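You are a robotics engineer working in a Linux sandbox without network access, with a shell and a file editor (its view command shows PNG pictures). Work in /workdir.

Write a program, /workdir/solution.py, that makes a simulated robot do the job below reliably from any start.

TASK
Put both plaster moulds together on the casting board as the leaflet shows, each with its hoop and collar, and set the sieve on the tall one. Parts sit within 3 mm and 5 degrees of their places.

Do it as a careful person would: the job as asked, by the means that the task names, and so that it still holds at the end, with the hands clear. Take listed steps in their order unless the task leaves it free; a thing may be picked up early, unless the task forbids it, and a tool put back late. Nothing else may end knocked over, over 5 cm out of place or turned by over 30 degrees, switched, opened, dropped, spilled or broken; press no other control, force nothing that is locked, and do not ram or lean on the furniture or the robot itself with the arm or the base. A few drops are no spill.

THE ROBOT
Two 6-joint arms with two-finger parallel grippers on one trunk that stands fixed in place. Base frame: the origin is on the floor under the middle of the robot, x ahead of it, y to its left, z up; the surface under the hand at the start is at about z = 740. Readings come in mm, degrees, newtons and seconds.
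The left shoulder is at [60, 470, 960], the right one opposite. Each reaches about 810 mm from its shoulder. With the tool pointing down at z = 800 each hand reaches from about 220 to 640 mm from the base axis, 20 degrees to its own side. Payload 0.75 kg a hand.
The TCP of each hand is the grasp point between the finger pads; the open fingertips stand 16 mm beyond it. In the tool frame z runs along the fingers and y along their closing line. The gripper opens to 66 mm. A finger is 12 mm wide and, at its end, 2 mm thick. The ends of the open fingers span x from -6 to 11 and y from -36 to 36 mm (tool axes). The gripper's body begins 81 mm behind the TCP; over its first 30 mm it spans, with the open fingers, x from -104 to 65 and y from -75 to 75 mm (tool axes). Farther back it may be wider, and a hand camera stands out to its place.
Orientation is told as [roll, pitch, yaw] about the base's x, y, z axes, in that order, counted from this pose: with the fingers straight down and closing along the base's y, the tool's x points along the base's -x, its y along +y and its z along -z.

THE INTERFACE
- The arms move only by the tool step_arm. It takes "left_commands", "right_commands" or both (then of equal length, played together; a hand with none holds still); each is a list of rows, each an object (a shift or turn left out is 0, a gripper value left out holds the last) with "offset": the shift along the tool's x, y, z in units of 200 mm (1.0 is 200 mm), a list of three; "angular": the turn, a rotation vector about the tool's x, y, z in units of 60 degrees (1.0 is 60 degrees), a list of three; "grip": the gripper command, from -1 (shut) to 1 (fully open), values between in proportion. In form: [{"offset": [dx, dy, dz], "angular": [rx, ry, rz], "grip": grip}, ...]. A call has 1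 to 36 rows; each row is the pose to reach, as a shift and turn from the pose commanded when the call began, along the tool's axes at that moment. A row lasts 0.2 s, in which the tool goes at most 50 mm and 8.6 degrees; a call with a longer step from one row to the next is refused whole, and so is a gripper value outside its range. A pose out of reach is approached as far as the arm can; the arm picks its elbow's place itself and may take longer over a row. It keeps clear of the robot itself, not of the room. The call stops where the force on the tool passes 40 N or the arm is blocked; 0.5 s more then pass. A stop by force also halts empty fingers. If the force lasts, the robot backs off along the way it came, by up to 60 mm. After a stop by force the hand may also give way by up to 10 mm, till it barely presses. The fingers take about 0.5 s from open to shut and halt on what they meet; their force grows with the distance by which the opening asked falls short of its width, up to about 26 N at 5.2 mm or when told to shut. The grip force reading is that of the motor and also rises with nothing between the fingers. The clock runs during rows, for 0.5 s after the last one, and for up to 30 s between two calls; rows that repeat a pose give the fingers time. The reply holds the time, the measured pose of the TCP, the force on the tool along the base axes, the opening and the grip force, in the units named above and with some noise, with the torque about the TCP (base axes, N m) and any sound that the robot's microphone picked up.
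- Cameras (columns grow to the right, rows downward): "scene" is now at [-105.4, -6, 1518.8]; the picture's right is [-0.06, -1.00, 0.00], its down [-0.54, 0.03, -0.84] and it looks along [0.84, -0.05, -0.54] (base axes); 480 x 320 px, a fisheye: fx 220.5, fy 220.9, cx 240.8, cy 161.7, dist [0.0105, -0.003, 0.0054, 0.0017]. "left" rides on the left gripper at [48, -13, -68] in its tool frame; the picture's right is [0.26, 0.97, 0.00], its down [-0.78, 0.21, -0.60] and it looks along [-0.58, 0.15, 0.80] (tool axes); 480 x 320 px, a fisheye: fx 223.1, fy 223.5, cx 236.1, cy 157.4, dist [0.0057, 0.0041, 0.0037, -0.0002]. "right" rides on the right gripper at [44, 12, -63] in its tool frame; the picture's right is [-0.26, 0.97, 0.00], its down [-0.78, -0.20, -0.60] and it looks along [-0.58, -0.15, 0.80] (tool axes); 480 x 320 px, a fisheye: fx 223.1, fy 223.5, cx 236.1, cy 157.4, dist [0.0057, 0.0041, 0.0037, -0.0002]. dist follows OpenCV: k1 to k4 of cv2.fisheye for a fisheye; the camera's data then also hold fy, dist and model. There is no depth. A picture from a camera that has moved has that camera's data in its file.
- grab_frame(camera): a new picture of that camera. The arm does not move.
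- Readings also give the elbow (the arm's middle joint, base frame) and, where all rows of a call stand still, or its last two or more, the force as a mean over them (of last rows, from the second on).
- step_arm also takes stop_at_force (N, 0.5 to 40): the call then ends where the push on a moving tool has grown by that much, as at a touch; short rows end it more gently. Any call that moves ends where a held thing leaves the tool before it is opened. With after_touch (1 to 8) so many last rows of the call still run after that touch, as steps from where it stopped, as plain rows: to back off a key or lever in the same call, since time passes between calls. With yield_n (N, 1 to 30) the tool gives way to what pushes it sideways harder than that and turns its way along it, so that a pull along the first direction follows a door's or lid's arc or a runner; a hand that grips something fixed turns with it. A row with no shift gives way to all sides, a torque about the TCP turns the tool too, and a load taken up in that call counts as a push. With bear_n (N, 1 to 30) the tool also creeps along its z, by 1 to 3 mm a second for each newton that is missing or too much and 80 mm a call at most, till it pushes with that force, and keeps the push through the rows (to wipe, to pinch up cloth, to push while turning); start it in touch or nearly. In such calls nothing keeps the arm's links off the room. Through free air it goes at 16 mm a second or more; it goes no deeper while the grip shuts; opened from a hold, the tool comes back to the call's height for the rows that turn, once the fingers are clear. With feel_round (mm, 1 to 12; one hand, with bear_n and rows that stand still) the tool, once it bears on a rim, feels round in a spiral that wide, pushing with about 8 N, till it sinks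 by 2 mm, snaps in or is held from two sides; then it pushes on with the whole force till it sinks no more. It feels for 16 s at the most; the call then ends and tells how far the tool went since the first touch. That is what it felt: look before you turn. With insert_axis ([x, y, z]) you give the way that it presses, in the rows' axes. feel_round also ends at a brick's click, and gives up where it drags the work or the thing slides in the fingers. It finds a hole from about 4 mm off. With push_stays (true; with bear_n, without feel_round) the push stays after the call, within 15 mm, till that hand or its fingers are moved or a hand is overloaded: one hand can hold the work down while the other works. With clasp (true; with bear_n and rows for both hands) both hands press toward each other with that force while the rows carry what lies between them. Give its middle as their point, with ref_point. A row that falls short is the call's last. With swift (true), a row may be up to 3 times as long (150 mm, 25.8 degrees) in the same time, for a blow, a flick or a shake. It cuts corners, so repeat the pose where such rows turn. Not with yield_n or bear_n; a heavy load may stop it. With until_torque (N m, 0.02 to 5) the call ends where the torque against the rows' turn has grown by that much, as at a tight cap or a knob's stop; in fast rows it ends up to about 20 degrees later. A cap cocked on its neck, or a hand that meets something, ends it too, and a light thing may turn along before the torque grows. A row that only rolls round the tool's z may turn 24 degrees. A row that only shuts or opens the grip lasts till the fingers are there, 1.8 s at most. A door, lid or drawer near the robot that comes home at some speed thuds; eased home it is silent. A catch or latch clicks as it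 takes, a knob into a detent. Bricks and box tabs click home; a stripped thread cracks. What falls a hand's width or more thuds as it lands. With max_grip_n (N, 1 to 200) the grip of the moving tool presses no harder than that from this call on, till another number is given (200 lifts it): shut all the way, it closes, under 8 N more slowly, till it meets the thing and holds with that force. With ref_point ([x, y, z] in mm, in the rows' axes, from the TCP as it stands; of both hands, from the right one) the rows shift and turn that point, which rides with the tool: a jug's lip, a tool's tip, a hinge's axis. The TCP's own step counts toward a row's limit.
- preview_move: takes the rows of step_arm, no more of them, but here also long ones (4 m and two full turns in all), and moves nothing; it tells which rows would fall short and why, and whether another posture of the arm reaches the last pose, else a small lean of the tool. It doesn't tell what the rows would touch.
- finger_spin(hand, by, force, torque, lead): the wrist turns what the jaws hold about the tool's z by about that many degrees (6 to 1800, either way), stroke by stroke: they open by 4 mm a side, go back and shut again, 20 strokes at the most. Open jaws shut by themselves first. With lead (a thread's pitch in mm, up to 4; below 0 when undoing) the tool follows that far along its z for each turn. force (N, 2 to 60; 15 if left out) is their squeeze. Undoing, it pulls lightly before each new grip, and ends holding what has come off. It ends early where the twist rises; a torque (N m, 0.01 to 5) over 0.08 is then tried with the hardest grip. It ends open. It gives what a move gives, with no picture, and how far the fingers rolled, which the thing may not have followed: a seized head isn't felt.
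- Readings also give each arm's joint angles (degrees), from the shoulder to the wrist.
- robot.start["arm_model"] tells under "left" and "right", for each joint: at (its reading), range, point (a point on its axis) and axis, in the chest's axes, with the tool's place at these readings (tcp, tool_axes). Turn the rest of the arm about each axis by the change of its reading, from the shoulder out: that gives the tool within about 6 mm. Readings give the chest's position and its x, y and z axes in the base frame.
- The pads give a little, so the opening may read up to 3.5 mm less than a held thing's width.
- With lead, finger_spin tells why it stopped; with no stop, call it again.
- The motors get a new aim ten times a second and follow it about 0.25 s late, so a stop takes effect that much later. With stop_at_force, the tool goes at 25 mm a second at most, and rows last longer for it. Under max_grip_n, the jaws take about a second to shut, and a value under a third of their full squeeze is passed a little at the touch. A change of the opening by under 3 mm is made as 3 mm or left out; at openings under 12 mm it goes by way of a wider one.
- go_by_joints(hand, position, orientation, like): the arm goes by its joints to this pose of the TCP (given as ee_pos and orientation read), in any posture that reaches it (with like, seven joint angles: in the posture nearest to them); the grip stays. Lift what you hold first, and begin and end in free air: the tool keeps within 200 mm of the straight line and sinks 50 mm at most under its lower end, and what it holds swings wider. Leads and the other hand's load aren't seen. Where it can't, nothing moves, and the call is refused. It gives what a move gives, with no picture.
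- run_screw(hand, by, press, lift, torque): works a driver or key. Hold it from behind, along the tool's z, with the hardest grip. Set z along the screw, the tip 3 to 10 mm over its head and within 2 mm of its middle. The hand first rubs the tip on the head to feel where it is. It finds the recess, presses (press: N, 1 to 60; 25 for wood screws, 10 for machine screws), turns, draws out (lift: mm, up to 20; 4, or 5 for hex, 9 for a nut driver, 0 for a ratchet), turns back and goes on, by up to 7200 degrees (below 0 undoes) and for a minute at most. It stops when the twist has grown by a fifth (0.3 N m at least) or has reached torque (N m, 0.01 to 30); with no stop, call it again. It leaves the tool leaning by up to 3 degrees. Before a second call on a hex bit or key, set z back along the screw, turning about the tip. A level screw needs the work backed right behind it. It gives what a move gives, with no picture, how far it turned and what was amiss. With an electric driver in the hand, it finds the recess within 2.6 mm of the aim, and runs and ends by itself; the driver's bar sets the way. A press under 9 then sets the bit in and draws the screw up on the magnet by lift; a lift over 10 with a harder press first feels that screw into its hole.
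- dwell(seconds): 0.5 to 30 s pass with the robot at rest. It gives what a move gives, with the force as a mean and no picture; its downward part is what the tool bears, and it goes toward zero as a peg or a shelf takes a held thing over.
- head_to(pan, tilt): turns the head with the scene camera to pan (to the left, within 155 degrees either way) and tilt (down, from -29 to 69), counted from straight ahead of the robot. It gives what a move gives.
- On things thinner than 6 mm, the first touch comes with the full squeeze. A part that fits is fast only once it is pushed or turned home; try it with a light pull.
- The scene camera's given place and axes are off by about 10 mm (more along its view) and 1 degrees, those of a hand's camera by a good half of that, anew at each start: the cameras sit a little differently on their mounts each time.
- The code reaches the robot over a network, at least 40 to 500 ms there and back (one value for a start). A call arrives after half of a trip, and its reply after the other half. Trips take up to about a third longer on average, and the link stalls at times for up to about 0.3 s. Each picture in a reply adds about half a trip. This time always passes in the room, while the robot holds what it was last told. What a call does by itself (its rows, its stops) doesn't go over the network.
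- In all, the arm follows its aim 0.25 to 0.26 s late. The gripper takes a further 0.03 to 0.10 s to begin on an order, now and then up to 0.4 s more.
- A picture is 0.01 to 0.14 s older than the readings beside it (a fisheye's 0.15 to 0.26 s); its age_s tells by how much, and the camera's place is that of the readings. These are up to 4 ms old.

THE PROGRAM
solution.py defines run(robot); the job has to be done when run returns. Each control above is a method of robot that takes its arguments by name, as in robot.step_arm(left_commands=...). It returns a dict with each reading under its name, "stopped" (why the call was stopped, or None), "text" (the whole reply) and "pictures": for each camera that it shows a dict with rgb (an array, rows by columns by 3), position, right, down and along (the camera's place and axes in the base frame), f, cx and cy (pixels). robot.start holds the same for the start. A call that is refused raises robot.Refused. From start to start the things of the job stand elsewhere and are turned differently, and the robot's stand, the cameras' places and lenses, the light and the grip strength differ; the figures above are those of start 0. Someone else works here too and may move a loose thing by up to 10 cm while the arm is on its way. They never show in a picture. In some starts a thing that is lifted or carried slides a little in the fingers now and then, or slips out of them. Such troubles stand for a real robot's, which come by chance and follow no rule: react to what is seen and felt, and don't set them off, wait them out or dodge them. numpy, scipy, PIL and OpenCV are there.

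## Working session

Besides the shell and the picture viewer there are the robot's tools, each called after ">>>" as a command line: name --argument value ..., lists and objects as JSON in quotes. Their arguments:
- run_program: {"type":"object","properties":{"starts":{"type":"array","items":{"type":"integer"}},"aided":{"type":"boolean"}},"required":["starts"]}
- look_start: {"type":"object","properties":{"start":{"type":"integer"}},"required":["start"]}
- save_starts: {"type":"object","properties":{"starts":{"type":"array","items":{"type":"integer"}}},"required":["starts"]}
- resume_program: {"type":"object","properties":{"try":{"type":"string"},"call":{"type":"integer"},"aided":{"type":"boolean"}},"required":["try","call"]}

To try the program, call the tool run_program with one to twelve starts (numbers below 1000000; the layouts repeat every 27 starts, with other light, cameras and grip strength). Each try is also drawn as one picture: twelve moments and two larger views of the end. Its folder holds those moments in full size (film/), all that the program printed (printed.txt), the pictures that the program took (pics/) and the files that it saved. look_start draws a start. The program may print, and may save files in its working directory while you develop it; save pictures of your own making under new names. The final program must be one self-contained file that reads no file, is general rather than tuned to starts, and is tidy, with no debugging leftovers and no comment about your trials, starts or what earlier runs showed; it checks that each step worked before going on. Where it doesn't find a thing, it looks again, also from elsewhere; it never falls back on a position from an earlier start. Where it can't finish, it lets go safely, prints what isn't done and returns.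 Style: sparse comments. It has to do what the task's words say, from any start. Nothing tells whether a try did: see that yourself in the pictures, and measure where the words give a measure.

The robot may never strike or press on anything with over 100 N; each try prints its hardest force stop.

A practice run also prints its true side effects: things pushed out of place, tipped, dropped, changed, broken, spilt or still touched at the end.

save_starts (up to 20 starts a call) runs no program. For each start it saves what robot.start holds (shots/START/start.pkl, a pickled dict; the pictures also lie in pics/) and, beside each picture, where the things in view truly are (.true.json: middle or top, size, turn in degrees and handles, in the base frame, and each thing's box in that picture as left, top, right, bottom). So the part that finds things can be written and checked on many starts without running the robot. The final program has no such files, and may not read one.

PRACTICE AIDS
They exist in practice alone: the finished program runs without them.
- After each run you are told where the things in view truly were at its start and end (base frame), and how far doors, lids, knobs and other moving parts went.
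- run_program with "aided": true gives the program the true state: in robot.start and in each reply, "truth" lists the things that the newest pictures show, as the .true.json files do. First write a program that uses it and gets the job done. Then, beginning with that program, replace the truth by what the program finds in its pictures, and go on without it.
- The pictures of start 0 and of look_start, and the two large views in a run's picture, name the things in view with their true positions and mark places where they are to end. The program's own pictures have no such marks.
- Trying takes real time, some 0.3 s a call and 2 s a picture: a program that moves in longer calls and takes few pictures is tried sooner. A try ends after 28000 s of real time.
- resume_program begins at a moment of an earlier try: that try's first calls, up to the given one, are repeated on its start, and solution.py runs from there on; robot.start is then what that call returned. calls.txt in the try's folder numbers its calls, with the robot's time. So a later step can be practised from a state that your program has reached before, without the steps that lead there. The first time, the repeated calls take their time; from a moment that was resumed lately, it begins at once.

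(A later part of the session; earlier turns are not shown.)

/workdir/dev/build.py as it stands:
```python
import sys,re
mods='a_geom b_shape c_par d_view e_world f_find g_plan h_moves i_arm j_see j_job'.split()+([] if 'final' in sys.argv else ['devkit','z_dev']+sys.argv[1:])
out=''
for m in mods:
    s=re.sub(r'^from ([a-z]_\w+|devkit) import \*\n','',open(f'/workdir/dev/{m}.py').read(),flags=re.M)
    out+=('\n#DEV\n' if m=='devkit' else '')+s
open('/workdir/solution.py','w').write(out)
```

>>> run_program --starts '[153,154,155,157,158,159,161,142,68,135,147,152]' --aided true

```text
start 153: the program ran to its end; ended at 1430 s after 791 calls; force stops 0; side effects: none; picture: runs/029_start153/film.png
truly, at the start (base frame, mm): vase mould foot middle [569.0, 287.0, 756.0], turned -90.0 degrees; vase mould quarter middle [403.0, 558.0, 790.0], turned -89.0 degrees; vase mould quarter middle [313.0, 389.0, 790.0], turned 95.0 degrees; vase mould quarter middle [352.0, 136.0, 790.0], turned 118.0 degrees; vase mould quarter middle [301.0, -71.0, 790.0], turned -39.0 degrees; red hoop middle [589.0, 500.0, 748.0], turned 60.0 degrees; vase mould collar middle [405.0, 327.0, 755.0], turned -126.0 degrees; yellow slip sieve middle [614.0, -226.0, 757.0], turned 25.0 degrees; egg cup mould foot middle [356.0, -301.0, 756.0], turned 141.0 degrees; egg cup mould half middle [616.0, 59.0, 770.0], turned -117.0 degrees; egg cup mould half middle [621.0, -57.0, 770.0], turned 67.0 degrees; blue hoop middle [657.0, -414.0, 748.0], turned -30.0 degrees; egg cup mould collar middle [490.0, -171.0, 752.0], turned 122.0 degrees
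truly, at the end (base frame, mm): vase mould foot middle [475.0, 120.0, 772.0], turned -90.0 degrees; vase mould quarter middle [446.0, 119.0, 822.0], turned -90.0 degrees; vase mould quarter middle [475.0, 149.0, 822.0], turned -180.0 degrees; vase mould quarter middle [506.0, 120.0, 822.0], turned 90.0 degrees; vase mould quarter middle [476.0, 89.0, 822.0], turned 0.0 degrees; red hoop middle [476.0, 118.0, 838.0], turned 90.0 degrees; vase mould collar middle [475.0, 120.0, 880.0], turned -140.0 degrees; yellow slip sieve middle [474.0, 121.0, 906.0], turned 41.0 degrees; egg cup mould foot middle [476.0, -30.0, 772.0], turned 90.0 degrees; egg cup mould half middle [457.0, -31.0, 802.0], turned -90.0 degrees; egg cup mould half middle [494.0, -31.0, 802.0], turned 90.0 degrees; blue hoop middle [476.0, -31.0, 810.0], turned 89.0 degrees; egg cup mould collar middle [475.0, -31.0, 837.0], turned 139.0 degrees
Both moulds are together, with the sieve on the tall one.

start 154: the program ran to its end; ended at 1290 s after 734 calls; force stops 0; side effects: none; picture: runs/029_start154/film.png
truly, at the start (base frame, mm): vase mould foot middle [575.0, 240.0, 756.0], turned -82.0 degrees; vase mould quarter middle [350.0, 411.0, 790.0], turned 99.0 degrees; vase mould quarter middle [314.0, 304.0, 790.0], turned 119.0 degrees; vase mould quarter middle [295.0, 87.0, 790.0], turned 120.0 degrees; vase mould quarter middle [306.0, -109.0, 790.0], turned 47.0 degrees; red hoop middle [604.0, 423.0, 748.0], turned -65.0 degrees; vase mould collar middle [403.0, 201.0, 755.0], turned 93.0 degrees; yellow slip sieve middle [686.0, -467.0, 757.0], turned 40.0 degrees; egg cup mould foot middle [597.0, -300.0, 756.0], turned -80.0 degrees; egg cup mould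 half middle [317.0, -13.0, 770.0], turned -59.0 degrees; egg cup mould half middle [311.0, -299.0, 770.0], turned -85.0 degrees; blue hoop middle [425.0, -421.0, 748.0], turned -133.0 degrees; egg cup mould collar middle [326.0, -198.0, 752.0], turned 95.0 degrees
truly, at the end (base frame, mm): vase mould foot middle [475.0, 20.0, 772.0], turned -90.0 degrees; vase mould quarter middle [506.0, 20.0, 822.0], turned 91.0 degrees; vase mould quarter middle [476.0, -10.0, 822.0], turned 1.0 degrees; vase mould quarter middle [445.0, 19.0, 822.0], turned -89.0 degrees; vase mould quarter middle [475.0, 49.0, 822.0], turned 180.0 degrees; red hoop middle [475.0, 19.0, 838.0], turned -90.0 degrees; vase mould collar middle [474.0, 19.0, 880.0], turned 19.0 degrees; yellow slip sieve middle [475.0, 18.0, 906.0], turned 72.0 degrees; egg cup mould foot middle [476.0, -130.0, 772.0], turned -90.0 degrees; egg cup mould half middle [494.0, -131.0, 802.0], turned 91.0 degrees; egg cup mould half middle [457.0, -131.0, 802.0], turned -89.0 degrees; blue hoop middle [475.0, -132.0, 810.0], turned -90.0 degrees; egg cup mould collar middle [475.0, -131.0, 837.0], turned 93.0 degrees
Both moulds are together, with the sieve on the tall one.

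start 155: the program ran to its end; ended at 1503 s after 728 calls; force stops 0; side effects: none; picture: runs/029_start155/film.png
truly, at the start (base frame, mm): vase mould foot middle [531.0, 226.0, 756.0], turned 36.0 degrees; vase mould quarter middle [403.0, 435.0, 790.0], turned -107.0 degrees; vase mould quarter middle [382.0, 320.0, 790.0], turned -174.0 degrees; vase mould quarter middle [305.0, 70.0, 790.0], turned 107.0 degrees; vase mould quarter middle [364.0, -59.0, 790.0], turned -133.0 degrees; red hoop middle [545.0, 464.0, 748.0], turned -4.0 degrees; vase mould collar middle [347.0, 212.0, 755.0], turned 3.0 degrees; yellow slip sieve middle [316.0, -457.0, 757.0], turned 10.0 degrees; egg cup mould foot middle [575.0, -323.0, 756.0], turned -76.0 degrees; egg cup mould half middle [309.0, -188.0, 770.0], turned -68.0 degrees; egg cup mould half middle [396.0, -334.0, 770.0], turned 131.0 degrees; blue hoop middle [494.0, -443.0, 748.0], turned -173.0 degrees; egg cup mould collar middle [627.0, -153.0, 752.0], turned 125.0 degrees
truly, at the end (base frame, mm): vase mould foot middle [475.0, 20.0, 772.0], turned 0.0 degrees; vase mould quarter middle [505.0, 20.0, 822.0], turned 90.0 degrees; vase mould quarter middle [445.0, 19.0, 822.0], turned -90.0 degrees; vase mould quarter middle [475.0, -10.0, 822.0], turned 0.0 degrees; vase mould quarter middle [475.0, 49.0, 822.0], turned -180.0 degrees; red hoop middle [474.0, 19.0, 838.0], turned 89.0 degrees; vase mould collar middle [473.0, 20.0, 880.0], turned 75.0 degrees; yellow slip sieve middle [473.0, 19.0, 906.0], turned -49.0 degrees; egg cup mould foot middle [474.0, -130.0, 772.0], turned -90.0 degrees; egg cup mould half middle [456.0, -130.0, 802.0], turned -90.0 degrees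; egg cup mould half middle [492.0, -131.0, 802.0], turned 90.0 degrees; blue hoop middle [473.0, -131.0, 810.0], turned 90.0 degrees; egg cup mould collar middle [473.0, -131.0, 837.0], turned 152.0 degrees
Both moulds are together, with the sieve on the tall one.

start 157: the program ran to its end; ended at 1818 s after 871 calls; force stops 0; side effects: none; picture: runs/029_start157/film.png
truly, at the start (base frame, mm): vase mould foot middle [575.0, 175.0, 756.0], turned -92.0 degrees; vase mould quarter middle [338.0, 263.0, 790.0], turned -163.0 degrees; vase mould quarter middle [440.0, 245.0, 790.0], turned -7.0 degrees; vase mould quarter middle [315.0, -29.0, 790.0], turned 179.0 degrees; vase mould quarter middle [418.0, 129.0, 790.0], turned 151.0 degrees; red hoop middle [554.0, 361.0, 748.0], turned 147.0 degrees; vase mould collar middle [322.0, 417.0, 755.0], turned 62.0 degrees; yellow slip sieve middle [363.0, -447.0, 757.0], turned -145.0 degrees; egg cup mould foot middle [313.0, -310.0, 756.0], turned -172.0 degrees; egg cup mould half middle [325.0, -124.0, 770.0], turned -135.0 degrees; egg cup mould half middle [606.0, -145.0, 770.0], turned -107.0 degrees; blue hoop middle [522.0, -503.0, 748.0], turned 104.0 degrees; egg cup mould collar middle [548.0, -306.0, 752.0], turned -18.0 degrees
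truly, at the end (base frame, mm): vase mould foot middle [474.0, 21.0, 772.0], turned -90.0 degrees; vase mould quarter middle [444.0, 21.0, 822.0], turned -89.0 degrees; vase mould quarter middle [475.0, -9.0, 822.0], turned 0.0 degrees; vase mould quarter middle [474.0, 50.0, 822.0], turned 178.0 degrees; vase mould quarter middle [505.0, 21.0, 822.0], turned 90.0 degrees; red hoop middle [474.0, 21.0, 838.0], turned 90.0 degrees; vase mould collar middle [474.0, 21.0, 880.0], turned -64.0 degrees; yellow slip sieve middle [475.0, 20.0, 906.0], turned 169.0 degrees; egg cup mould foot middle [476.0, -129.0, 772.0], turned 90.0 degrees; egg cup mould half middle [494.0, -128.0, 802.0], turned 90.0 degrees; egg cup mould half middle [458.0, -129.0, 802.0], turned -90.0 degrees; blue hoop middle [476.0, -128.0, 810.0], turned 90.0 degrees; egg cup mould collar middle [476.0, -129.0, 837.0], turned -2.0 degrees
Both moulds are together, with the sieve on the tall one.

start 158: the program ran to its end; ended at 1674 s after 753 calls; force stops 0; side effects: none; picture: runs/029_start158/film.png
truly, at the start (base frame, mm): vase mould foot middle [658.0, 306.0, 756.0], turned -68.0 degrees; vase mould quarter middle [353.0, 436.0, 790.0], turned 161.0 degrees; vase mould quarter middle [350.0, 324.0, 790.0], turned -120.0 degrees; vase mould quarter middle [304.0, 215.0, 790.0], turned 81.0 degrees; vase mould quarter middle [337.0, 99.0, 790.0], turned -3.0 degrees; red hoop middle [493.0, 493.0, 748.0], turned 91.0 degrees; vase mould collar middle [480.0, 263.0, 755.0], turned -21.0 degrees; yellow slip sieve middle [357.0, -404.0, 757.0], turned 176.0 degrees; egg cup mould foot middle [597.0, -253.0, 756.0], turned -164.0 degrees; egg cup mould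 half middle [325.0, -190.0, 770.0], turned -178.0 degrees; egg cup mould half middle [406.0, -293.0, 770.0], turned 97.0 degrees; blue hoop middle [569.0, -402.0, 748.0], turned -89.0 degrees; egg cup mould collar middle [302.0, -81.0, 752.0], turned 5.0 degrees
truly, at the end (base frame, mm): vase mould foot middle [476.0, 70.0, 772.0], turned -90.0 degrees; vase mould quarter middle [476.0, 100.0, 822.0], turned -180.0 degrees; vase mould quarter middle [446.0, 69.0, 822.0], turned -90.0 degrees; vase mould quarter middle [476.0, 40.0, 822.0], turned 0.0 degrees; vase mould quarter middle [506.0, 70.0, 822.0], turned 90.0 degrees; red hoop middle [476.0, 69.0, 838.0], turned 90.0 degrees; vase mould collar middle [476.0, 69.0, 880.0], turned -31.0 degrees; yellow slip sieve middle [476.0, 68.0, 906.0], turned -47.0 degrees; egg cup mould foot middle [475.0, -81.0, 772.0], turned -90.0 degrees; egg cup mould half middle [457.0, -81.0, 802.0], turned -89.0 degrees; blue hoop middle [476.0, -81.0, 810.0], turned -90.0 degrees; egg cup mould collar middle [474.0, -81.0, 837.0], turned 3.0 degrees
Both moulds are together, with the sieve on the tall one.

start 159: the program ran to its end; ended at 1283 s after 737 calls; force stops 0; side effects: none; picture: runs/029_start159/film.png
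truly, at the start (base frame, mm): vase mould foot middle [578.0, 308.0, 756.0], turned -8.0 degrees; vase mould quarter middle [415.0, 445.0, 790.0], turned -111.0 degrees; vase mould quarter middle [286.0, 353.0, 790.0], turned 149.0 degrees; vase mould quarter middle [313.0, 237.0, 790.0], turned -45.0 degrees; vase mould quarter middle [315.0, 159.0, 790.0], turned -171.0 degrees; red hoop middle [543.0, 583.0, 748.0], turned -168.0 degrees; vase mould collar middle [421.0, 281.0, 755.0], turned -68.0 degrees; yellow slip sieve middle [327.0, -365.0, 757.0], turned -132.0 degrees; egg cup mould foot middle [549.0, -190.0, 756.0], turned 112.0 degrees; egg cup mould half middle [298.0, 84.0, 770.0], turned -88.0 degrees; egg cup mould half middle [365.0, -216.0, 770.0], turned 60.0 degrees; blue hoop middle [538.0, -341.0, 748.0], turned 6.0 degrees; egg cup mould collar middle [309.0, -87.0, 752.0], turned 11.0 degrees; leaflet middle [746.0, -52.0, 873.0], turned -88.0 degrees
truly, at the end (base frame, mm): vase mould foot middle [475.0, 119.0, 772.0], turned 0.0 degrees; vase mould quarter middle [476.0, 89.0, 822.0], turned 0.0 degrees; vase mould quarter middle [475.0, 149.0, 822.0], turned -180.0 degrees; vase mould quarter middle [506.0, 119.0, 822.0], turned 91.0 degrees; vase mould quarter middle [446.0, 119.0, 822.0], turned -89.0 degrees; red hoop middle [475.0, 119.0, 838.0], turned -90.0 degrees; vase mould collar middle [475.0, 120.0, 880.0], turned -86.0 degrees; yellow slip sieve middle [475.0, 120.0, 906.0], turned 68.0 degrees; egg cup mould foot middle [475.0, -30.0, 772.0], turned 90.0 degrees; egg cup mould half middle [457.0, -31.0, 802.0], turned -90.0 degrees; blue hoop middle [475.0, -31.0, 810.0], turned -90.0 degrees; egg cup mould collar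 middle [475.0, -31.0, 837.0], turned -62.0 degrees
Both moulds are together, with the sieve on the tall one.

start 161: the program ran to its end; ended at 1527 s after 854 calls; force stops 0; side effects: none; picture: runs/029_start161/film.png
truly, at the start (base frame, mm): vase mould foot middle [596.0, 221.0, 756.0], turned 7.0 degrees; vase mould quarter middle [370.0, 201.0, 790.0], turned -60.0 degrees; vase mould quarter middle [414.0, 471.0, 790.0], turned -163.0 degrees; vase mould quarter middle [423.0, 311.0, 790.0], turned 86.0 degrees; vase mould quarter middle [360.0, -71.0, 790.0], turned 104.0 degrees; red hoop middle [605.0, 456.0, 748.0], turned -66.0 degrees; vase mould collar middle [377.0, 86.0, 755.0], turned -92.0 degrees; yellow slip sieve middle [565.0, -518.0, 757.0], turned 6.0 degrees; egg cup mould foot middle [742.0, -290.0, 756.0], turned -116.0 degrees; egg cup mould half middle [444.0, -279.0, 770.0], turned -14.0 degrees; egg cup mould half middle [347.0, -368.0, 770.0], turned 142.0 degrees; blue hoop middle [683.0, -495.0, 748.0], turned 82.0 degrees; egg cup mould collar middle [550.0, -357.0, 752.0], turned -64.0 degrees
truly, at the end (base frame, mm): vase mould foot middle [525.0, 20.0, 772.0], turned 0.0 degrees; vase mould quarter middle [524.0, -10.0, 822.0], turned 0.0 degrees; vase mould quarter middle [494.0, 21.0, 822.0], turned -91.0 degrees; vase mould quarter middle [555.0, 20.0, 822.0], turned 90.0 degrees; vase mould quarter middle [525.0, 50.0, 822.0], turned 179.0 degrees; red hoop middle [525.0, 20.0, 838.0], turned 90.0 degrees; vase mould collar middle [526.0, 20.0, 880.0], turned -138.0 degrees; yellow slip sieve middle [526.0, 20.0, 906.0], turned 6.0 degrees; egg cup mould foot middle [526.0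, -130.0, 772.0], turned -90.0 degrees; egg cup mould half middle [508.0, -130.0, 802.0], turned -90.0 degrees; blue hoop middle [525.0, -130.0, 810.0], turned -90.0 degrees; egg cup mould collar middle [525.0, -130.0, 837.0], turned -51.0 degrees
Both moulds are together, with the sieve on the tall one.

start 142: the program ran to its end; ended at 1282 s after 736 calls; force stops 0; side effects: none; picture: runs/029_start142/film.png
truly, at the start (base frame, mm): vase mould foot middle [548.0, 275.0, 756.0], turned -105.0 degrees; vase mould quarter middle [287.0, 212.0, 790.0], turned 66.0 degrees; vase mould quarter middle [311.0, 326.0, 790.0], turned -105.0 degrees; vase mould quarter middle [390.0, 481.0, 790.0], turned 29.0 degrees; vase mould quarter middle [589.0, 45.0, 790.0], turned 64.0 degrees; red hoop middle [574.0, 493.0, 748.0], turned 84.0 degrees; vase mould collar middle [393.0, 197.0, 755.0], turned -5.0 degrees; yellow slip sieve middle [301.0, -323.0, 757.0], turned -123.0 degrees; egg cup mould foot middle [516.0, -261.0, 756.0], turned -125.0 degrees; egg cup mould half middle [351.0, -21.0, 770.0], turned 105.0 degrees; egg cup mould half middle [316.0, -115.0, 770.0], turned 10.0 degrees; blue hoop middle [498.0, -527.0, 748.0], turned -41.0 degrees; egg cup mould collar middle [320.0, -200.0, 752.0], turned -19.0 degrees
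truly, at the end (base frame, mm): vase mould foot middle [475.0, 71.0, 772.0], turned -90.0 degrees; vase mould quarter middle [505.0, 70.0, 822.0], turned 90.0 degrees; vase mould quarter middle [445.0, 70.0, 822.0], turned -90.0 degrees; vase mould quarter middle [475.0, 101.0, 822.0], turned 180.0 degrees; vase mould quarter middle [475.0, 41.0, 822.0], turned 1.0 degrees; red hoop middle [475.0, 70.0, 838.0], turned -90.0 degrees; vase mould collar middle [474.0, 71.0, 880.0], turned -3.0 degrees; yellow slip sieve middle [473.0, 71.0, 906.0], turned -16.0 degrees; egg cup mould foot middle [476.0, -79.0, 772.0], turned -90.0 degrees; egg cup mould half middle [458.0, -79.0, 802.0], turned -91.0 degrees; blue hoop middle [477.0, -79.0, 810.0], turned -90.0 degrees; egg cup mould collar middle [476.0, -79.0, 837.0], turned -92.0 degrees
Both moulds are together, with the sieve on the tall one.

start 68: the program ran to its end; ended at 1964 s after 1029 calls; force stops 0; side effects: none; picture: runs/029_start68/film.png
truly, at the start (base frame, mm): vase mould foot middle [640.0, 331.0, 756.0], turned 8.0 degrees; vase mould quarter middle [474.0, 519.0, 790.0], turned -175.0 degrees; vase mould quarter middle [463.0, 446.0, 790.0], turned -39.0 degrees; vase mould quarter middle [419.0, 29.0, 790.0], turned 90.0 degrees; vase mould quarter middle [459.0, 176.0, 790.0], turned -154.0 degrees; red hoop middle [690.0, 535.0, 748.0], turned 5.0 degrees; vase mould collar middle [428.0, 307.0, 755.0], turned -51.0 degrees; yellow slip sieve middle [413.0, -321.0, 757.0], turned 56.0 degrees; egg cup mould foot middle [654.0, -184.0, 756.0], turned -95.0 degrees; egg cup mould half middle [413.0, -83.0, 770.0], turned 42.0 degrees; egg cup mould half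 middle [554.0, -340.0, 770.0], turned -72.0 degrees; blue hoop middle [678.0, -415.0, 748.0], turned -167.0 degrees; egg cup mould collar middle [520.0, -196.0, 752.0], turned 15.0 degrees
truly, at the end (base frame, mm): vase mould foot middle [575.0, 120.0, 772.0], turned 0.0 degrees; vase mould quarter middle [575.0, 90.0, 822.0], turned 1.0 degrees; vase mould quarter middle [575.0, 149.0, 822.0], turned 180.0 degrees; vase mould quarter middle [545.0, 119.0, 822.0], turned -89.0 degrees; red hoop middle [575.0, 120.0, 838.0], turned -89.0 degrees; vase mould collar middle [575.0, 119.0, 880.0], turned -155.0 degrees; yellow slip sieve middle [575.0, 120.0, 906.0], turned -123.0 degrees; egg cup mould foot middle [574.0, -30.0, 772.0], turned -90.0 degrees; egg cup mould half middle [592.0, -31.0, 802.0], turned 89.0 degrees; egg cup mould half middle [556.0, -31.0, 802.0], turned -90.0 degrees; blue hoop middle [574.0, -31.0, 810.0], turned -89.0 degrees; egg cup mould collar middle [574.0, -30.0, 837.0], turned 60.0 degrees
Both moulds are together, with the sieve on the tall one.

start 135: the program ran to its end; ended at 1409 s after 782 calls; force stops 0; side effects: none; picture: runs/029_start135/film.png
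truly, at the start (base frame, mm): vase mould foot middle [570.0, 298.0, 756.0], turned -4.0 degrees; vase mould quarter middle [343.0, 410.0, 790.0], turned -90.0 degrees; vase mould quarter middle [470.0, 459.0, 790.0], turned 97.0 degrees; vase mould quarter middle [303.0, 12.0, 790.0], turned 49.0 degrees; vase mould quarter middle [305.0, 118.0, 790.0], turned -6.0 degrees; red hoop middle [682.0, 478.0, 748.0], turned 105.0 degrees; vase mould collar middle [336.0, 284.0, 755.0], turned -159.0 degrees; yellow slip sieve middle [360.0, -224.0, 757.0], turned -6.0 degrees; egg cup mould foot middle [413.0, -381.0, 756.0], turned -75.0 degrees; egg cup mould half middle [372.0, -113.0, 770.0], turned 104.0 degrees; egg cup mould half middle [490.0, -181.0, 770.0], turned 59.0 degrees; blue hoop middle [604.0, -359.0, 748.0], turned -6.0 degrees; egg cup mould collar middle [622.0, -201.0, 752.0], turned -51.0 degrees
truly, at the end (base frame, mm): vase mould foot middle [475.0, 120.0, 772.0], turned 0.0 degrees; vase mould quarter middle [446.0, 119.0, 822.0], turned -90.0 degrees; vase mould quarter middle [476.0, 149.0, 822.0], turned 180.0 degrees; vase mould quarter middle [506.0, 120.0, 822.0], turned 90.0 degrees; vase mould quarter middle [476.0, 89.0, 822.0], turned 0.0 degrees; red hoop middle [476.0, 118.0, 838.0], turned 90.0 degrees; vase mould collar middle [475.0, 120.0, 880.0], turned -162.0 degrees; yellow slip sieve middle [475.0, 120.0, 906.0], turned 159.0 degrees; egg cup mould foot middle [474.0, -31.0, 772.0], turned -90.0 degrees; egg cup mould half middle [456.0, -31.0, 802.0], turned -90.0 degrees; egg cup mould half middle [492.0, -31.0, 802.0], turned 90.0 degrees; blue hoop middle [474.0, -31.0, 810.0], turned 89.0 degrees; egg cup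 mould collar middle [475.0, -32.0, 837.0], turned -22.0 degrees
Both moulds are together, with the sieve on the tall one.

start 147: the program ran to its end; ended at 1734 s after 965 calls; force stops 0; side effects: none; picture: runs/029_start147/film.png
truly, at the start (base frame, mm): vase mould foot middle [542.0, 344.0, 756.0], turned -74.0 degrees; vase mould quarter middle [364.0, 392.0, 790.0], turned -78.0 degrees; vase mould quarter middle [393.0, 550.0, 790.0], turned -65.0 degrees; vase mould quarter middle [332.0, 272.0, 790.0], turned -84.0 degrees; vase mould quarter middle [285.0, 511.0, 790.0], turned 110.0 degrees; red hoop middle [657.0, 587.0, 748.0], turned -128.0 degrees; vase mould collar middle [341.0, 163.0, 755.0], turned 75.0 degrees; yellow slip sieve middle [494.0, -363.0, 757.0], turned -15.0 degrees; egg cup mould foot middle [444.0, -178.0, 756.0], turned -88.0 degrees; egg cup mould half middle [314.0, -17.0, 770.0], turned -4.0 degrees; egg cup mould half middle [325.0, -100.0, 770.0], turned 20.0 degrees; blue hoop middle [571.0, -232.0, 748.0], turned -177.0 degrees; egg cup mould collar middle [605.0, 162.0, 752.0], turned -3.0 degrees; leaflet middle [760.0, 69.0, 873.0], turned -93.0 degrees
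truly, at the end (base frame, mm): vase mould foot middle [475.0, 170.0, 772.0], turned -90.0 degrees; vase mould quarter middle [475.0, 140.0, 822.0], turned 0.0 degrees; vase mould quarter middle [506.0, 170.0, 822.0], turned 90.0 degrees; vase mould quarter middle [445.0, 170.0, 822.0], turned -89.0 degrees; vase mould quarter middle [475.0, 200.0, 822.0], turned 180.0 degrees; red hoop middle [476.0, 170.0, 838.0], turned 90.0 degrees; vase mould collar middle [475.0, 170.0, 880.0], turned 91.0 degrees; yellow slip sieve middle [474.0, 169.0, 906.0], turned 165.0 degrees; egg cup mould foot middle [476.0, 20.0, 772.0], turned -90.0 degrees; egg cup mould half middle [494.0, 21.0, 802.0], turned 90.0 degrees; egg cup mould half middle [457.0, 21.0, 802.0], turned -91.0 degrees; blue hoop middle [475.0, 21.0, 810.0], turned -90.0 degrees; egg cup mould collar middle [475.0, 21.0, 837.0], turned -167.0 degrees
Both moulds are together, with the sieve on the tall one.

start 152: the program ran to its end; ended at 2378 s after 1273 calls; force stops 0; side effects: none; picture: runs/029_start152/film.png
truly, at the start (base frame, mm): vase mould foot middle [671.0, 205.0, 756.0], turned -91.0 degrees; vase mould quarter middle [505.0, 328.0, 790.0], turned 138.0 degrees; vase mould quarter middle [394.0, 302.0, 790.0], turned 113.0 degrees; vase mould quarter middle [408.0, -36.0, 790.0], turned 9.0 degrees; vase mould quarter middle [376.0, 108.0, 790.0], turned 132.0 degrees; red hoop middle [737.0, 408.0, 748.0], turned -60.0 degrees; vase mould collar middle [540.0, 178.0, 755.0], turned 3.0 degrees; yellow slip sieve middle [540.0, -517.0, 757.0], turned -35.0 degrees; egg cup mould foot middle [677.0, -294.0, 756.0], turned -9.0 degrees; egg cup mould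 half middle [454.0, -367.0, 770.0], turned -152.0 degrees; egg cup mould half middle [541.0, -419.0, 770.0], turned 83.0 degrees; blue hoop middle [715.0, -433.0, 748.0], turned 1.0 degrees; egg cup mould collar middle [453.0, -266.0, 752.0], turned -112.0 degrees
truly, at the end (base frame, mm): vase mould foot middle [575.0, 20.0, 772.0], turned -90.0 degrees; vase mould quarter middle [545.0, 20.0, 822.0], turned -90.0 degrees; vase mould quarter middle [606.0, 19.0, 822.0], turned 90.0 degrees; vase mould quarter middle [575.0, 50.0, 822.0], turned 179.0 degrees; red hoop middle [575.0, 19.0, 838.0], turned -90.0 degrees; vase mould collar middle [574.0, 21.0, 880.0], turned 16.0 degrees; yellow slip sieve middle [575.0, 21.0, 906.0], turned 12.0 degrees; egg cup mould foot middle [575.0, -131.0, 772.0], turned 90.0 degrees; egg cup mould half middle [557.0, -131.0, 802.0], turned -91.0 degrees; egg cup mould half middle [593.0, -131.0, 802.0], turned 90.0 degrees; blue hoop middle [574.0, -131.0, 810.0], turned 89.0 degrees; egg cup mould collar middle [576.0, -130.0, 837.0], turned -33.0 degrees
Both moulds are together, with the sieve on the tall one.
```

```bash
cd /workdir/dev; export OMP_NUM_THREADS=1 OPENBLAS_NUM_THREADS=1; python3 summ.py 029 2>&1 | sed 's/<<Both moulds.*one.>>/OK/' | cut -c1-1100; python3 t63.py 029 | tail -9; mkdir -p ../keep; cp [a-j]_*.py ../keep/; python3 build.py final; cp ../solution.py ../keep/solution_029.py
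```

```text
== 029_start135
 |61:vfL10 |111:efR20 |163:haR15 |209:haR15 |258:quL15 |303:quL10 |350:quL5 |393:quL5 |440:bhR15? Ibh0.58 |497:rhL20_ |535:rhL5? Irh0.7 |592:ecR25 <<no room to take the ecollar that way>> |598:ecR25 |638:vcL0 |680:siR10_ |720:siL10 Ibh0.56,ec0.7 Irh0.71,si0.41 OK END 1409s real 1380
== 029_start142
 |61:quL30c_ |110:vfL10 |154:efR10 |200:haR10 |245:haR10 |293:quL15 |342:quL10 |391:quL5 |440:quL5 |492:bhR5 |541:rhL5 |586:ecR15 |630:vcL5 |673:siR45 Ibh0.68,ec0.59 Irh0.22,si0.65 OK END 1282s real 1313
== 029_start147
 |61:ecL25_ |104:vfL5 <<the vfoot has slipped out of the fingers>> step_arm stopped in row 1 (left hand): the held thing left the tool; the command <<the left arm was stopped (stopped in row 1 (left hand): the held thing left the tool; the >> SEARCH[(vfoot,(([543.,344.,756.]),0))] |178:vfL5 |240:efR25 |290:haL20 |335:haR20 |385:quL5 <<the quarter has slipped out of the fingers>> step_arm stopped in row 1 (left hand): the held thing left the tool; the command <<the left arm was stopped (stopped in row 1 (left hand): the held thing left the tool; the >> SEARCH[(quarter,(([346.,283.,793.]),0))] |461:quL5 |504:quL5 |555:quL0 |603:quL0 |651:bhR20 |707:rhL10 |752:ecL20 |803:vcL0 |856:siR5_ |898:siL5 Ibh0.26,ec0.33 Irh0.39,si0.3 OK END 1734s real 1526
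== 029_start152
 SEARCH[(efoot,False)] |118:vfL35 <<found no way to bring the egg cup foot>> SEARCH[(efoot,False)] <<found no way to bring the egg cup foot>> SEARCH[(efoot,False)] <<found no way to bring the egg cup foot>> SEARCH[(efoot,(([679.,-291.,755.]),0))] |333:efR25_ |374:efR20 |422:haR20 |468:haR15 |517:quL5_ E[-2.1, 0.7, 6.0, -1.6, 0.1, -0.5] tilt0 |555:quL45 |609:quL40 |648:quL0_ |693:quL40 |746:quL0_ E[-4.2, -1.3, 1.2, -0.2, -0.1, 0.0] tilt0 |790:quL35 |846:bhR25_ E[2.2, -3.6, -0.7, -0.0, -0.2, -0.5] tilt0 |889:bhR20 |934:rhL30_ E[2.8, -5.2, -0.1, -0.4, -0.1, -1.0] tilt0 |979:rhL20_ |1016:rhL40 |1063:ecR20 |1113:vcL40 |1156:siR10_ |1200:siL40 Ibh0.35,ec0.24 Irh0.47,si0.71 OK END 2378s real 2039
== 029_start153
 |61:vfL5 |109:efR20 |169:haR35 |207:haL40_ |250:haL25 |299:quL10 |341:quL15 |384:quL5 |431:quL0 |474:bhR15? Ibh0.7 |529:rhL0? Irh0.78 |583:ecR15 |647:vcL0 |687:siR20_ |726:siL10 Ibh0.59,ec0.41 Irh0.67,si0.48 OK END 1430s real 1422
== 029_start154
 |61:vfL20 |109:efR10 |155:haR5 |196:haR5 |241:quL30 |289:quL25 |344:quL10 |391:quR5_ E[-3.4, 1.1, -0.1, 0.2, 0.3, 0.2] tilt0 |436:quL15 |487:bhR5 |531:rhL5 |570:ecR0 |623:vcL20 |668:siR30 Ibh0.55,ec0.29 Irh0.3,si0.34 OK END 1290s real 1351
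== 029_start155
 |61:vfL20 |108:efR5 |154:haR10 |198:haR0 |242:quL25 |295:quR25 |344:quL15 |395:quR5_ |437:quL15 |489:bhR5 |535:rhL5 |577:ecR30 |620:vcL20 |667:siR35 Ibh0.62,ec0.66 Irh0.46,si0.46 OK END 1503s real 1447
== 029_start157
 |61:vfL20 |99:efR10 |153:haR5 |197:haR20 |250:quL20 |297:quL20 |338:quL15 |386:quL15 |439:bhR5 LOSTbhoop <<the bhoop is not where it was>> SEARCH[(bhoop,(([582.,-559.,748.]),0))] |509:bhR0 step_arm stopped in row 9 (right hand): the held thing left the tool; the comman <<the right arm was stopped (stopped in row 9 (right hand): the held thing left the tool; th>> SEARCH[(bhoop,(([597.,-510.,748.]),0))] |585:bhR5? Ibh0.63 |648:rhL10 |695:ecR5 |741:vcL20 |796:siR30 Ibh0.7,ec0.44 Irh0.44,si0.26 OK END 1818s real 1600
== 029_start158
 SEARCH[(efoot,(([597.,-254.,755.]),0))] |118:vfL20 |169:efR10 |207:haR10 |252:haR0 |304:quL20 |349:quL20 |405:quL10 |456:quL5 |505:bhR5 |549:rhL0 |595:ecR5 |645:vcL5 |685:siR40 Ibh0.4,ec0.39 Irh0.65,si0.65 OK END 1674s real 1470
== 029_start159
 |61:vfL5 |101:efR15 |140:haR15 |182:haR15 |230:quL10 |282:quL10 |333:quL5 |382:quL0 |420:bhR20_ |461:bhR10 |502:rhL0 |546:ecR20 |589:vcL0 |630:siR5_ |668:siL10 Ibh0.57,ec0.5 Irh0.51,si0.45 OK END 1283s real 1263
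== 029_start161
 |61:vfL30 |104:efR45 |154:haR20 |193:haR10 |238:quL40 |289:quL30 |337:quL25 |388:quL25 |438:bhR15_ |476:bhR10 |518:rhL20_ |558:rhL20 |600:ecR15 |647:vcL30 |695:siR40 LOSTsieve <<the sieve is not where it was>> SEARCH[(sieve,(([605.,-467.,757.]),0))] |765:siR40? Isi0.93 Ibh0.33,ec0.24 Irh0.39,si0.72 OK END 1527s real 1473
== 029_start68
 |61:vfL20 |107:efR35 |159:haR35 |201:haR35 LOSThalf <<the half is not where it was>> SEARCH[(half,(([630.,-286.,770.]),0))] |270:haR35 |322:quL30 |370:quL25 step_arm stopped in row 7 (left hand): the held thing left the tool; the command <<the left arm was stopped (stopped in row 7 (left hand): the held thing left the tool; the >> SEARCH[(quarter,(([454.,466.,793.]),0))] |443:quL25 step_arm stopped in row 8 (left hand): the held thing left the tool; the command <<the left arm was stopped (stopped in row 8 (left hand): the held thing left the tool; the >> SEARCH[(quarter,(([465.,182.,793.]),0))] |523:quL20 |577:quL20 |626:quL15 |670:bhR20_ |710:bhR35 |758:rhL15_ |796:rhL20 |838:ecR35 |885:vcL20 |928:siR10_ |968:siL25 Ibh0.5,ec0.48 Irh0.25,si0.45 OK END 1964s real 1702
vfoot 12 true rms [0.41, 0.5] max 1.4 est-true mean [0.27, -0.06] sd [0.28, 0.28] yaw rms 0.0
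quarter 48 true rms [0.74, 0.93] max 2.0 est-true mean [0.14, 0.11] sd [0.7, 0.74] yaw rms 0.6
rhoop 12 true rms [0.71, 1.08] max 2.2 est-true mean [0.5, 0.25] sd [0.29, 0.39] yaw rms 0.4
vcollar 12 true rms [0.92, 0.71] max 2.0 est-true mean [0.26, -0.13] sd [0.33, 0.37] 
sieve 12 true rms [1.01, 1.04] max 2.3 est-true mean [0.48, 0.31] sd [0.44, 0.43] 
efoot 12 true rms [0.87, 0.65] max 1.4 est-true mean [-0.11, -0.11] sd [0.4, 0.34] yaw rms 0.0
half 24 true rms [0.87, 0.98] max 2.2 est-true mean [0.13, -0.43] sd [0.38, 0.41] yaw rms 0.5
bhoop 12 true rms [1.08, 1.19] max 2.2 est-true mean [0.34, -0.55] sd [0.65, 0.35] yaw rms 0.6
ecollar 12 true rms [0.87, 1.0] max 2.2 est-true mean [0.17, -0.24] sd [0.43, 0.3] 
```

```bash
cd /workdir; ls; ls dev; wc -l solution.py
```

```text
dev
keep
pics
runs
shots
solution.py
start0
tmp
a_geom.py
arm0.py
b_shape.py
b_shape_old.py
ba_off.py
base0.py
build.py
c_par.py
c_par_old.py
d_view.py
dev.txt
devkit.py
ds.py
e1.py
e2.py
e_world.py
est.py
ex1.py
ex2.py
ex3.py
ex4.py
ex5.py
ex6.py
ex7.py
ex8.py
ex9.py
f_find.py
fitshape.py
g_plan.py
h_moves.py
i_arm.py
j_job.py
j_job_v1.py.bak
j_see.py
kin0.py
ld.py
mkpar.py
off.py
off2.py
off3.py
old6
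old8
par.json
par2.json
par3.json
par3_ctx5.json
par3_good.json
par4.json
parts_par.py
plot.py
replay.py
rp.py
seg.sh
shapes0.py
sheet.py
show.py
stats.py
sub.py
summ.py
sw.py
t1.py
t10.py
t11.py
t12.py
t13.py
t14.py
t15.py
t16.py
t17.py
t18.py
t19.py
t2.py
t20.py
t21.py
t22.py
t23.py
t24.py
t25.py
t26.py
t27.py
t28.py
t29.py
t3.py
t30.py
t31.py
t32.py
t33.py
t34.py
t35.py
t36.py
t37.py
t38.py
t39.py
t4.py
t40.py
t41.py
t42.py
t43.py
t44.py
t45.py
t46.py
t47.py
t48.py
t49.py
t5.py
t50.py
t51.py
t52.py
t53.py
t54.py
t55.py
t56.py
t57.py
t58.py
t59.py
t6.py
t60.py
t61.py
t62.py
t63.py
t7.py
t8.py
t9.py
tr.py
truecam.py
vis0.py
x_body.py
x_grip.py
z_dev.py
1999 solution.py
```

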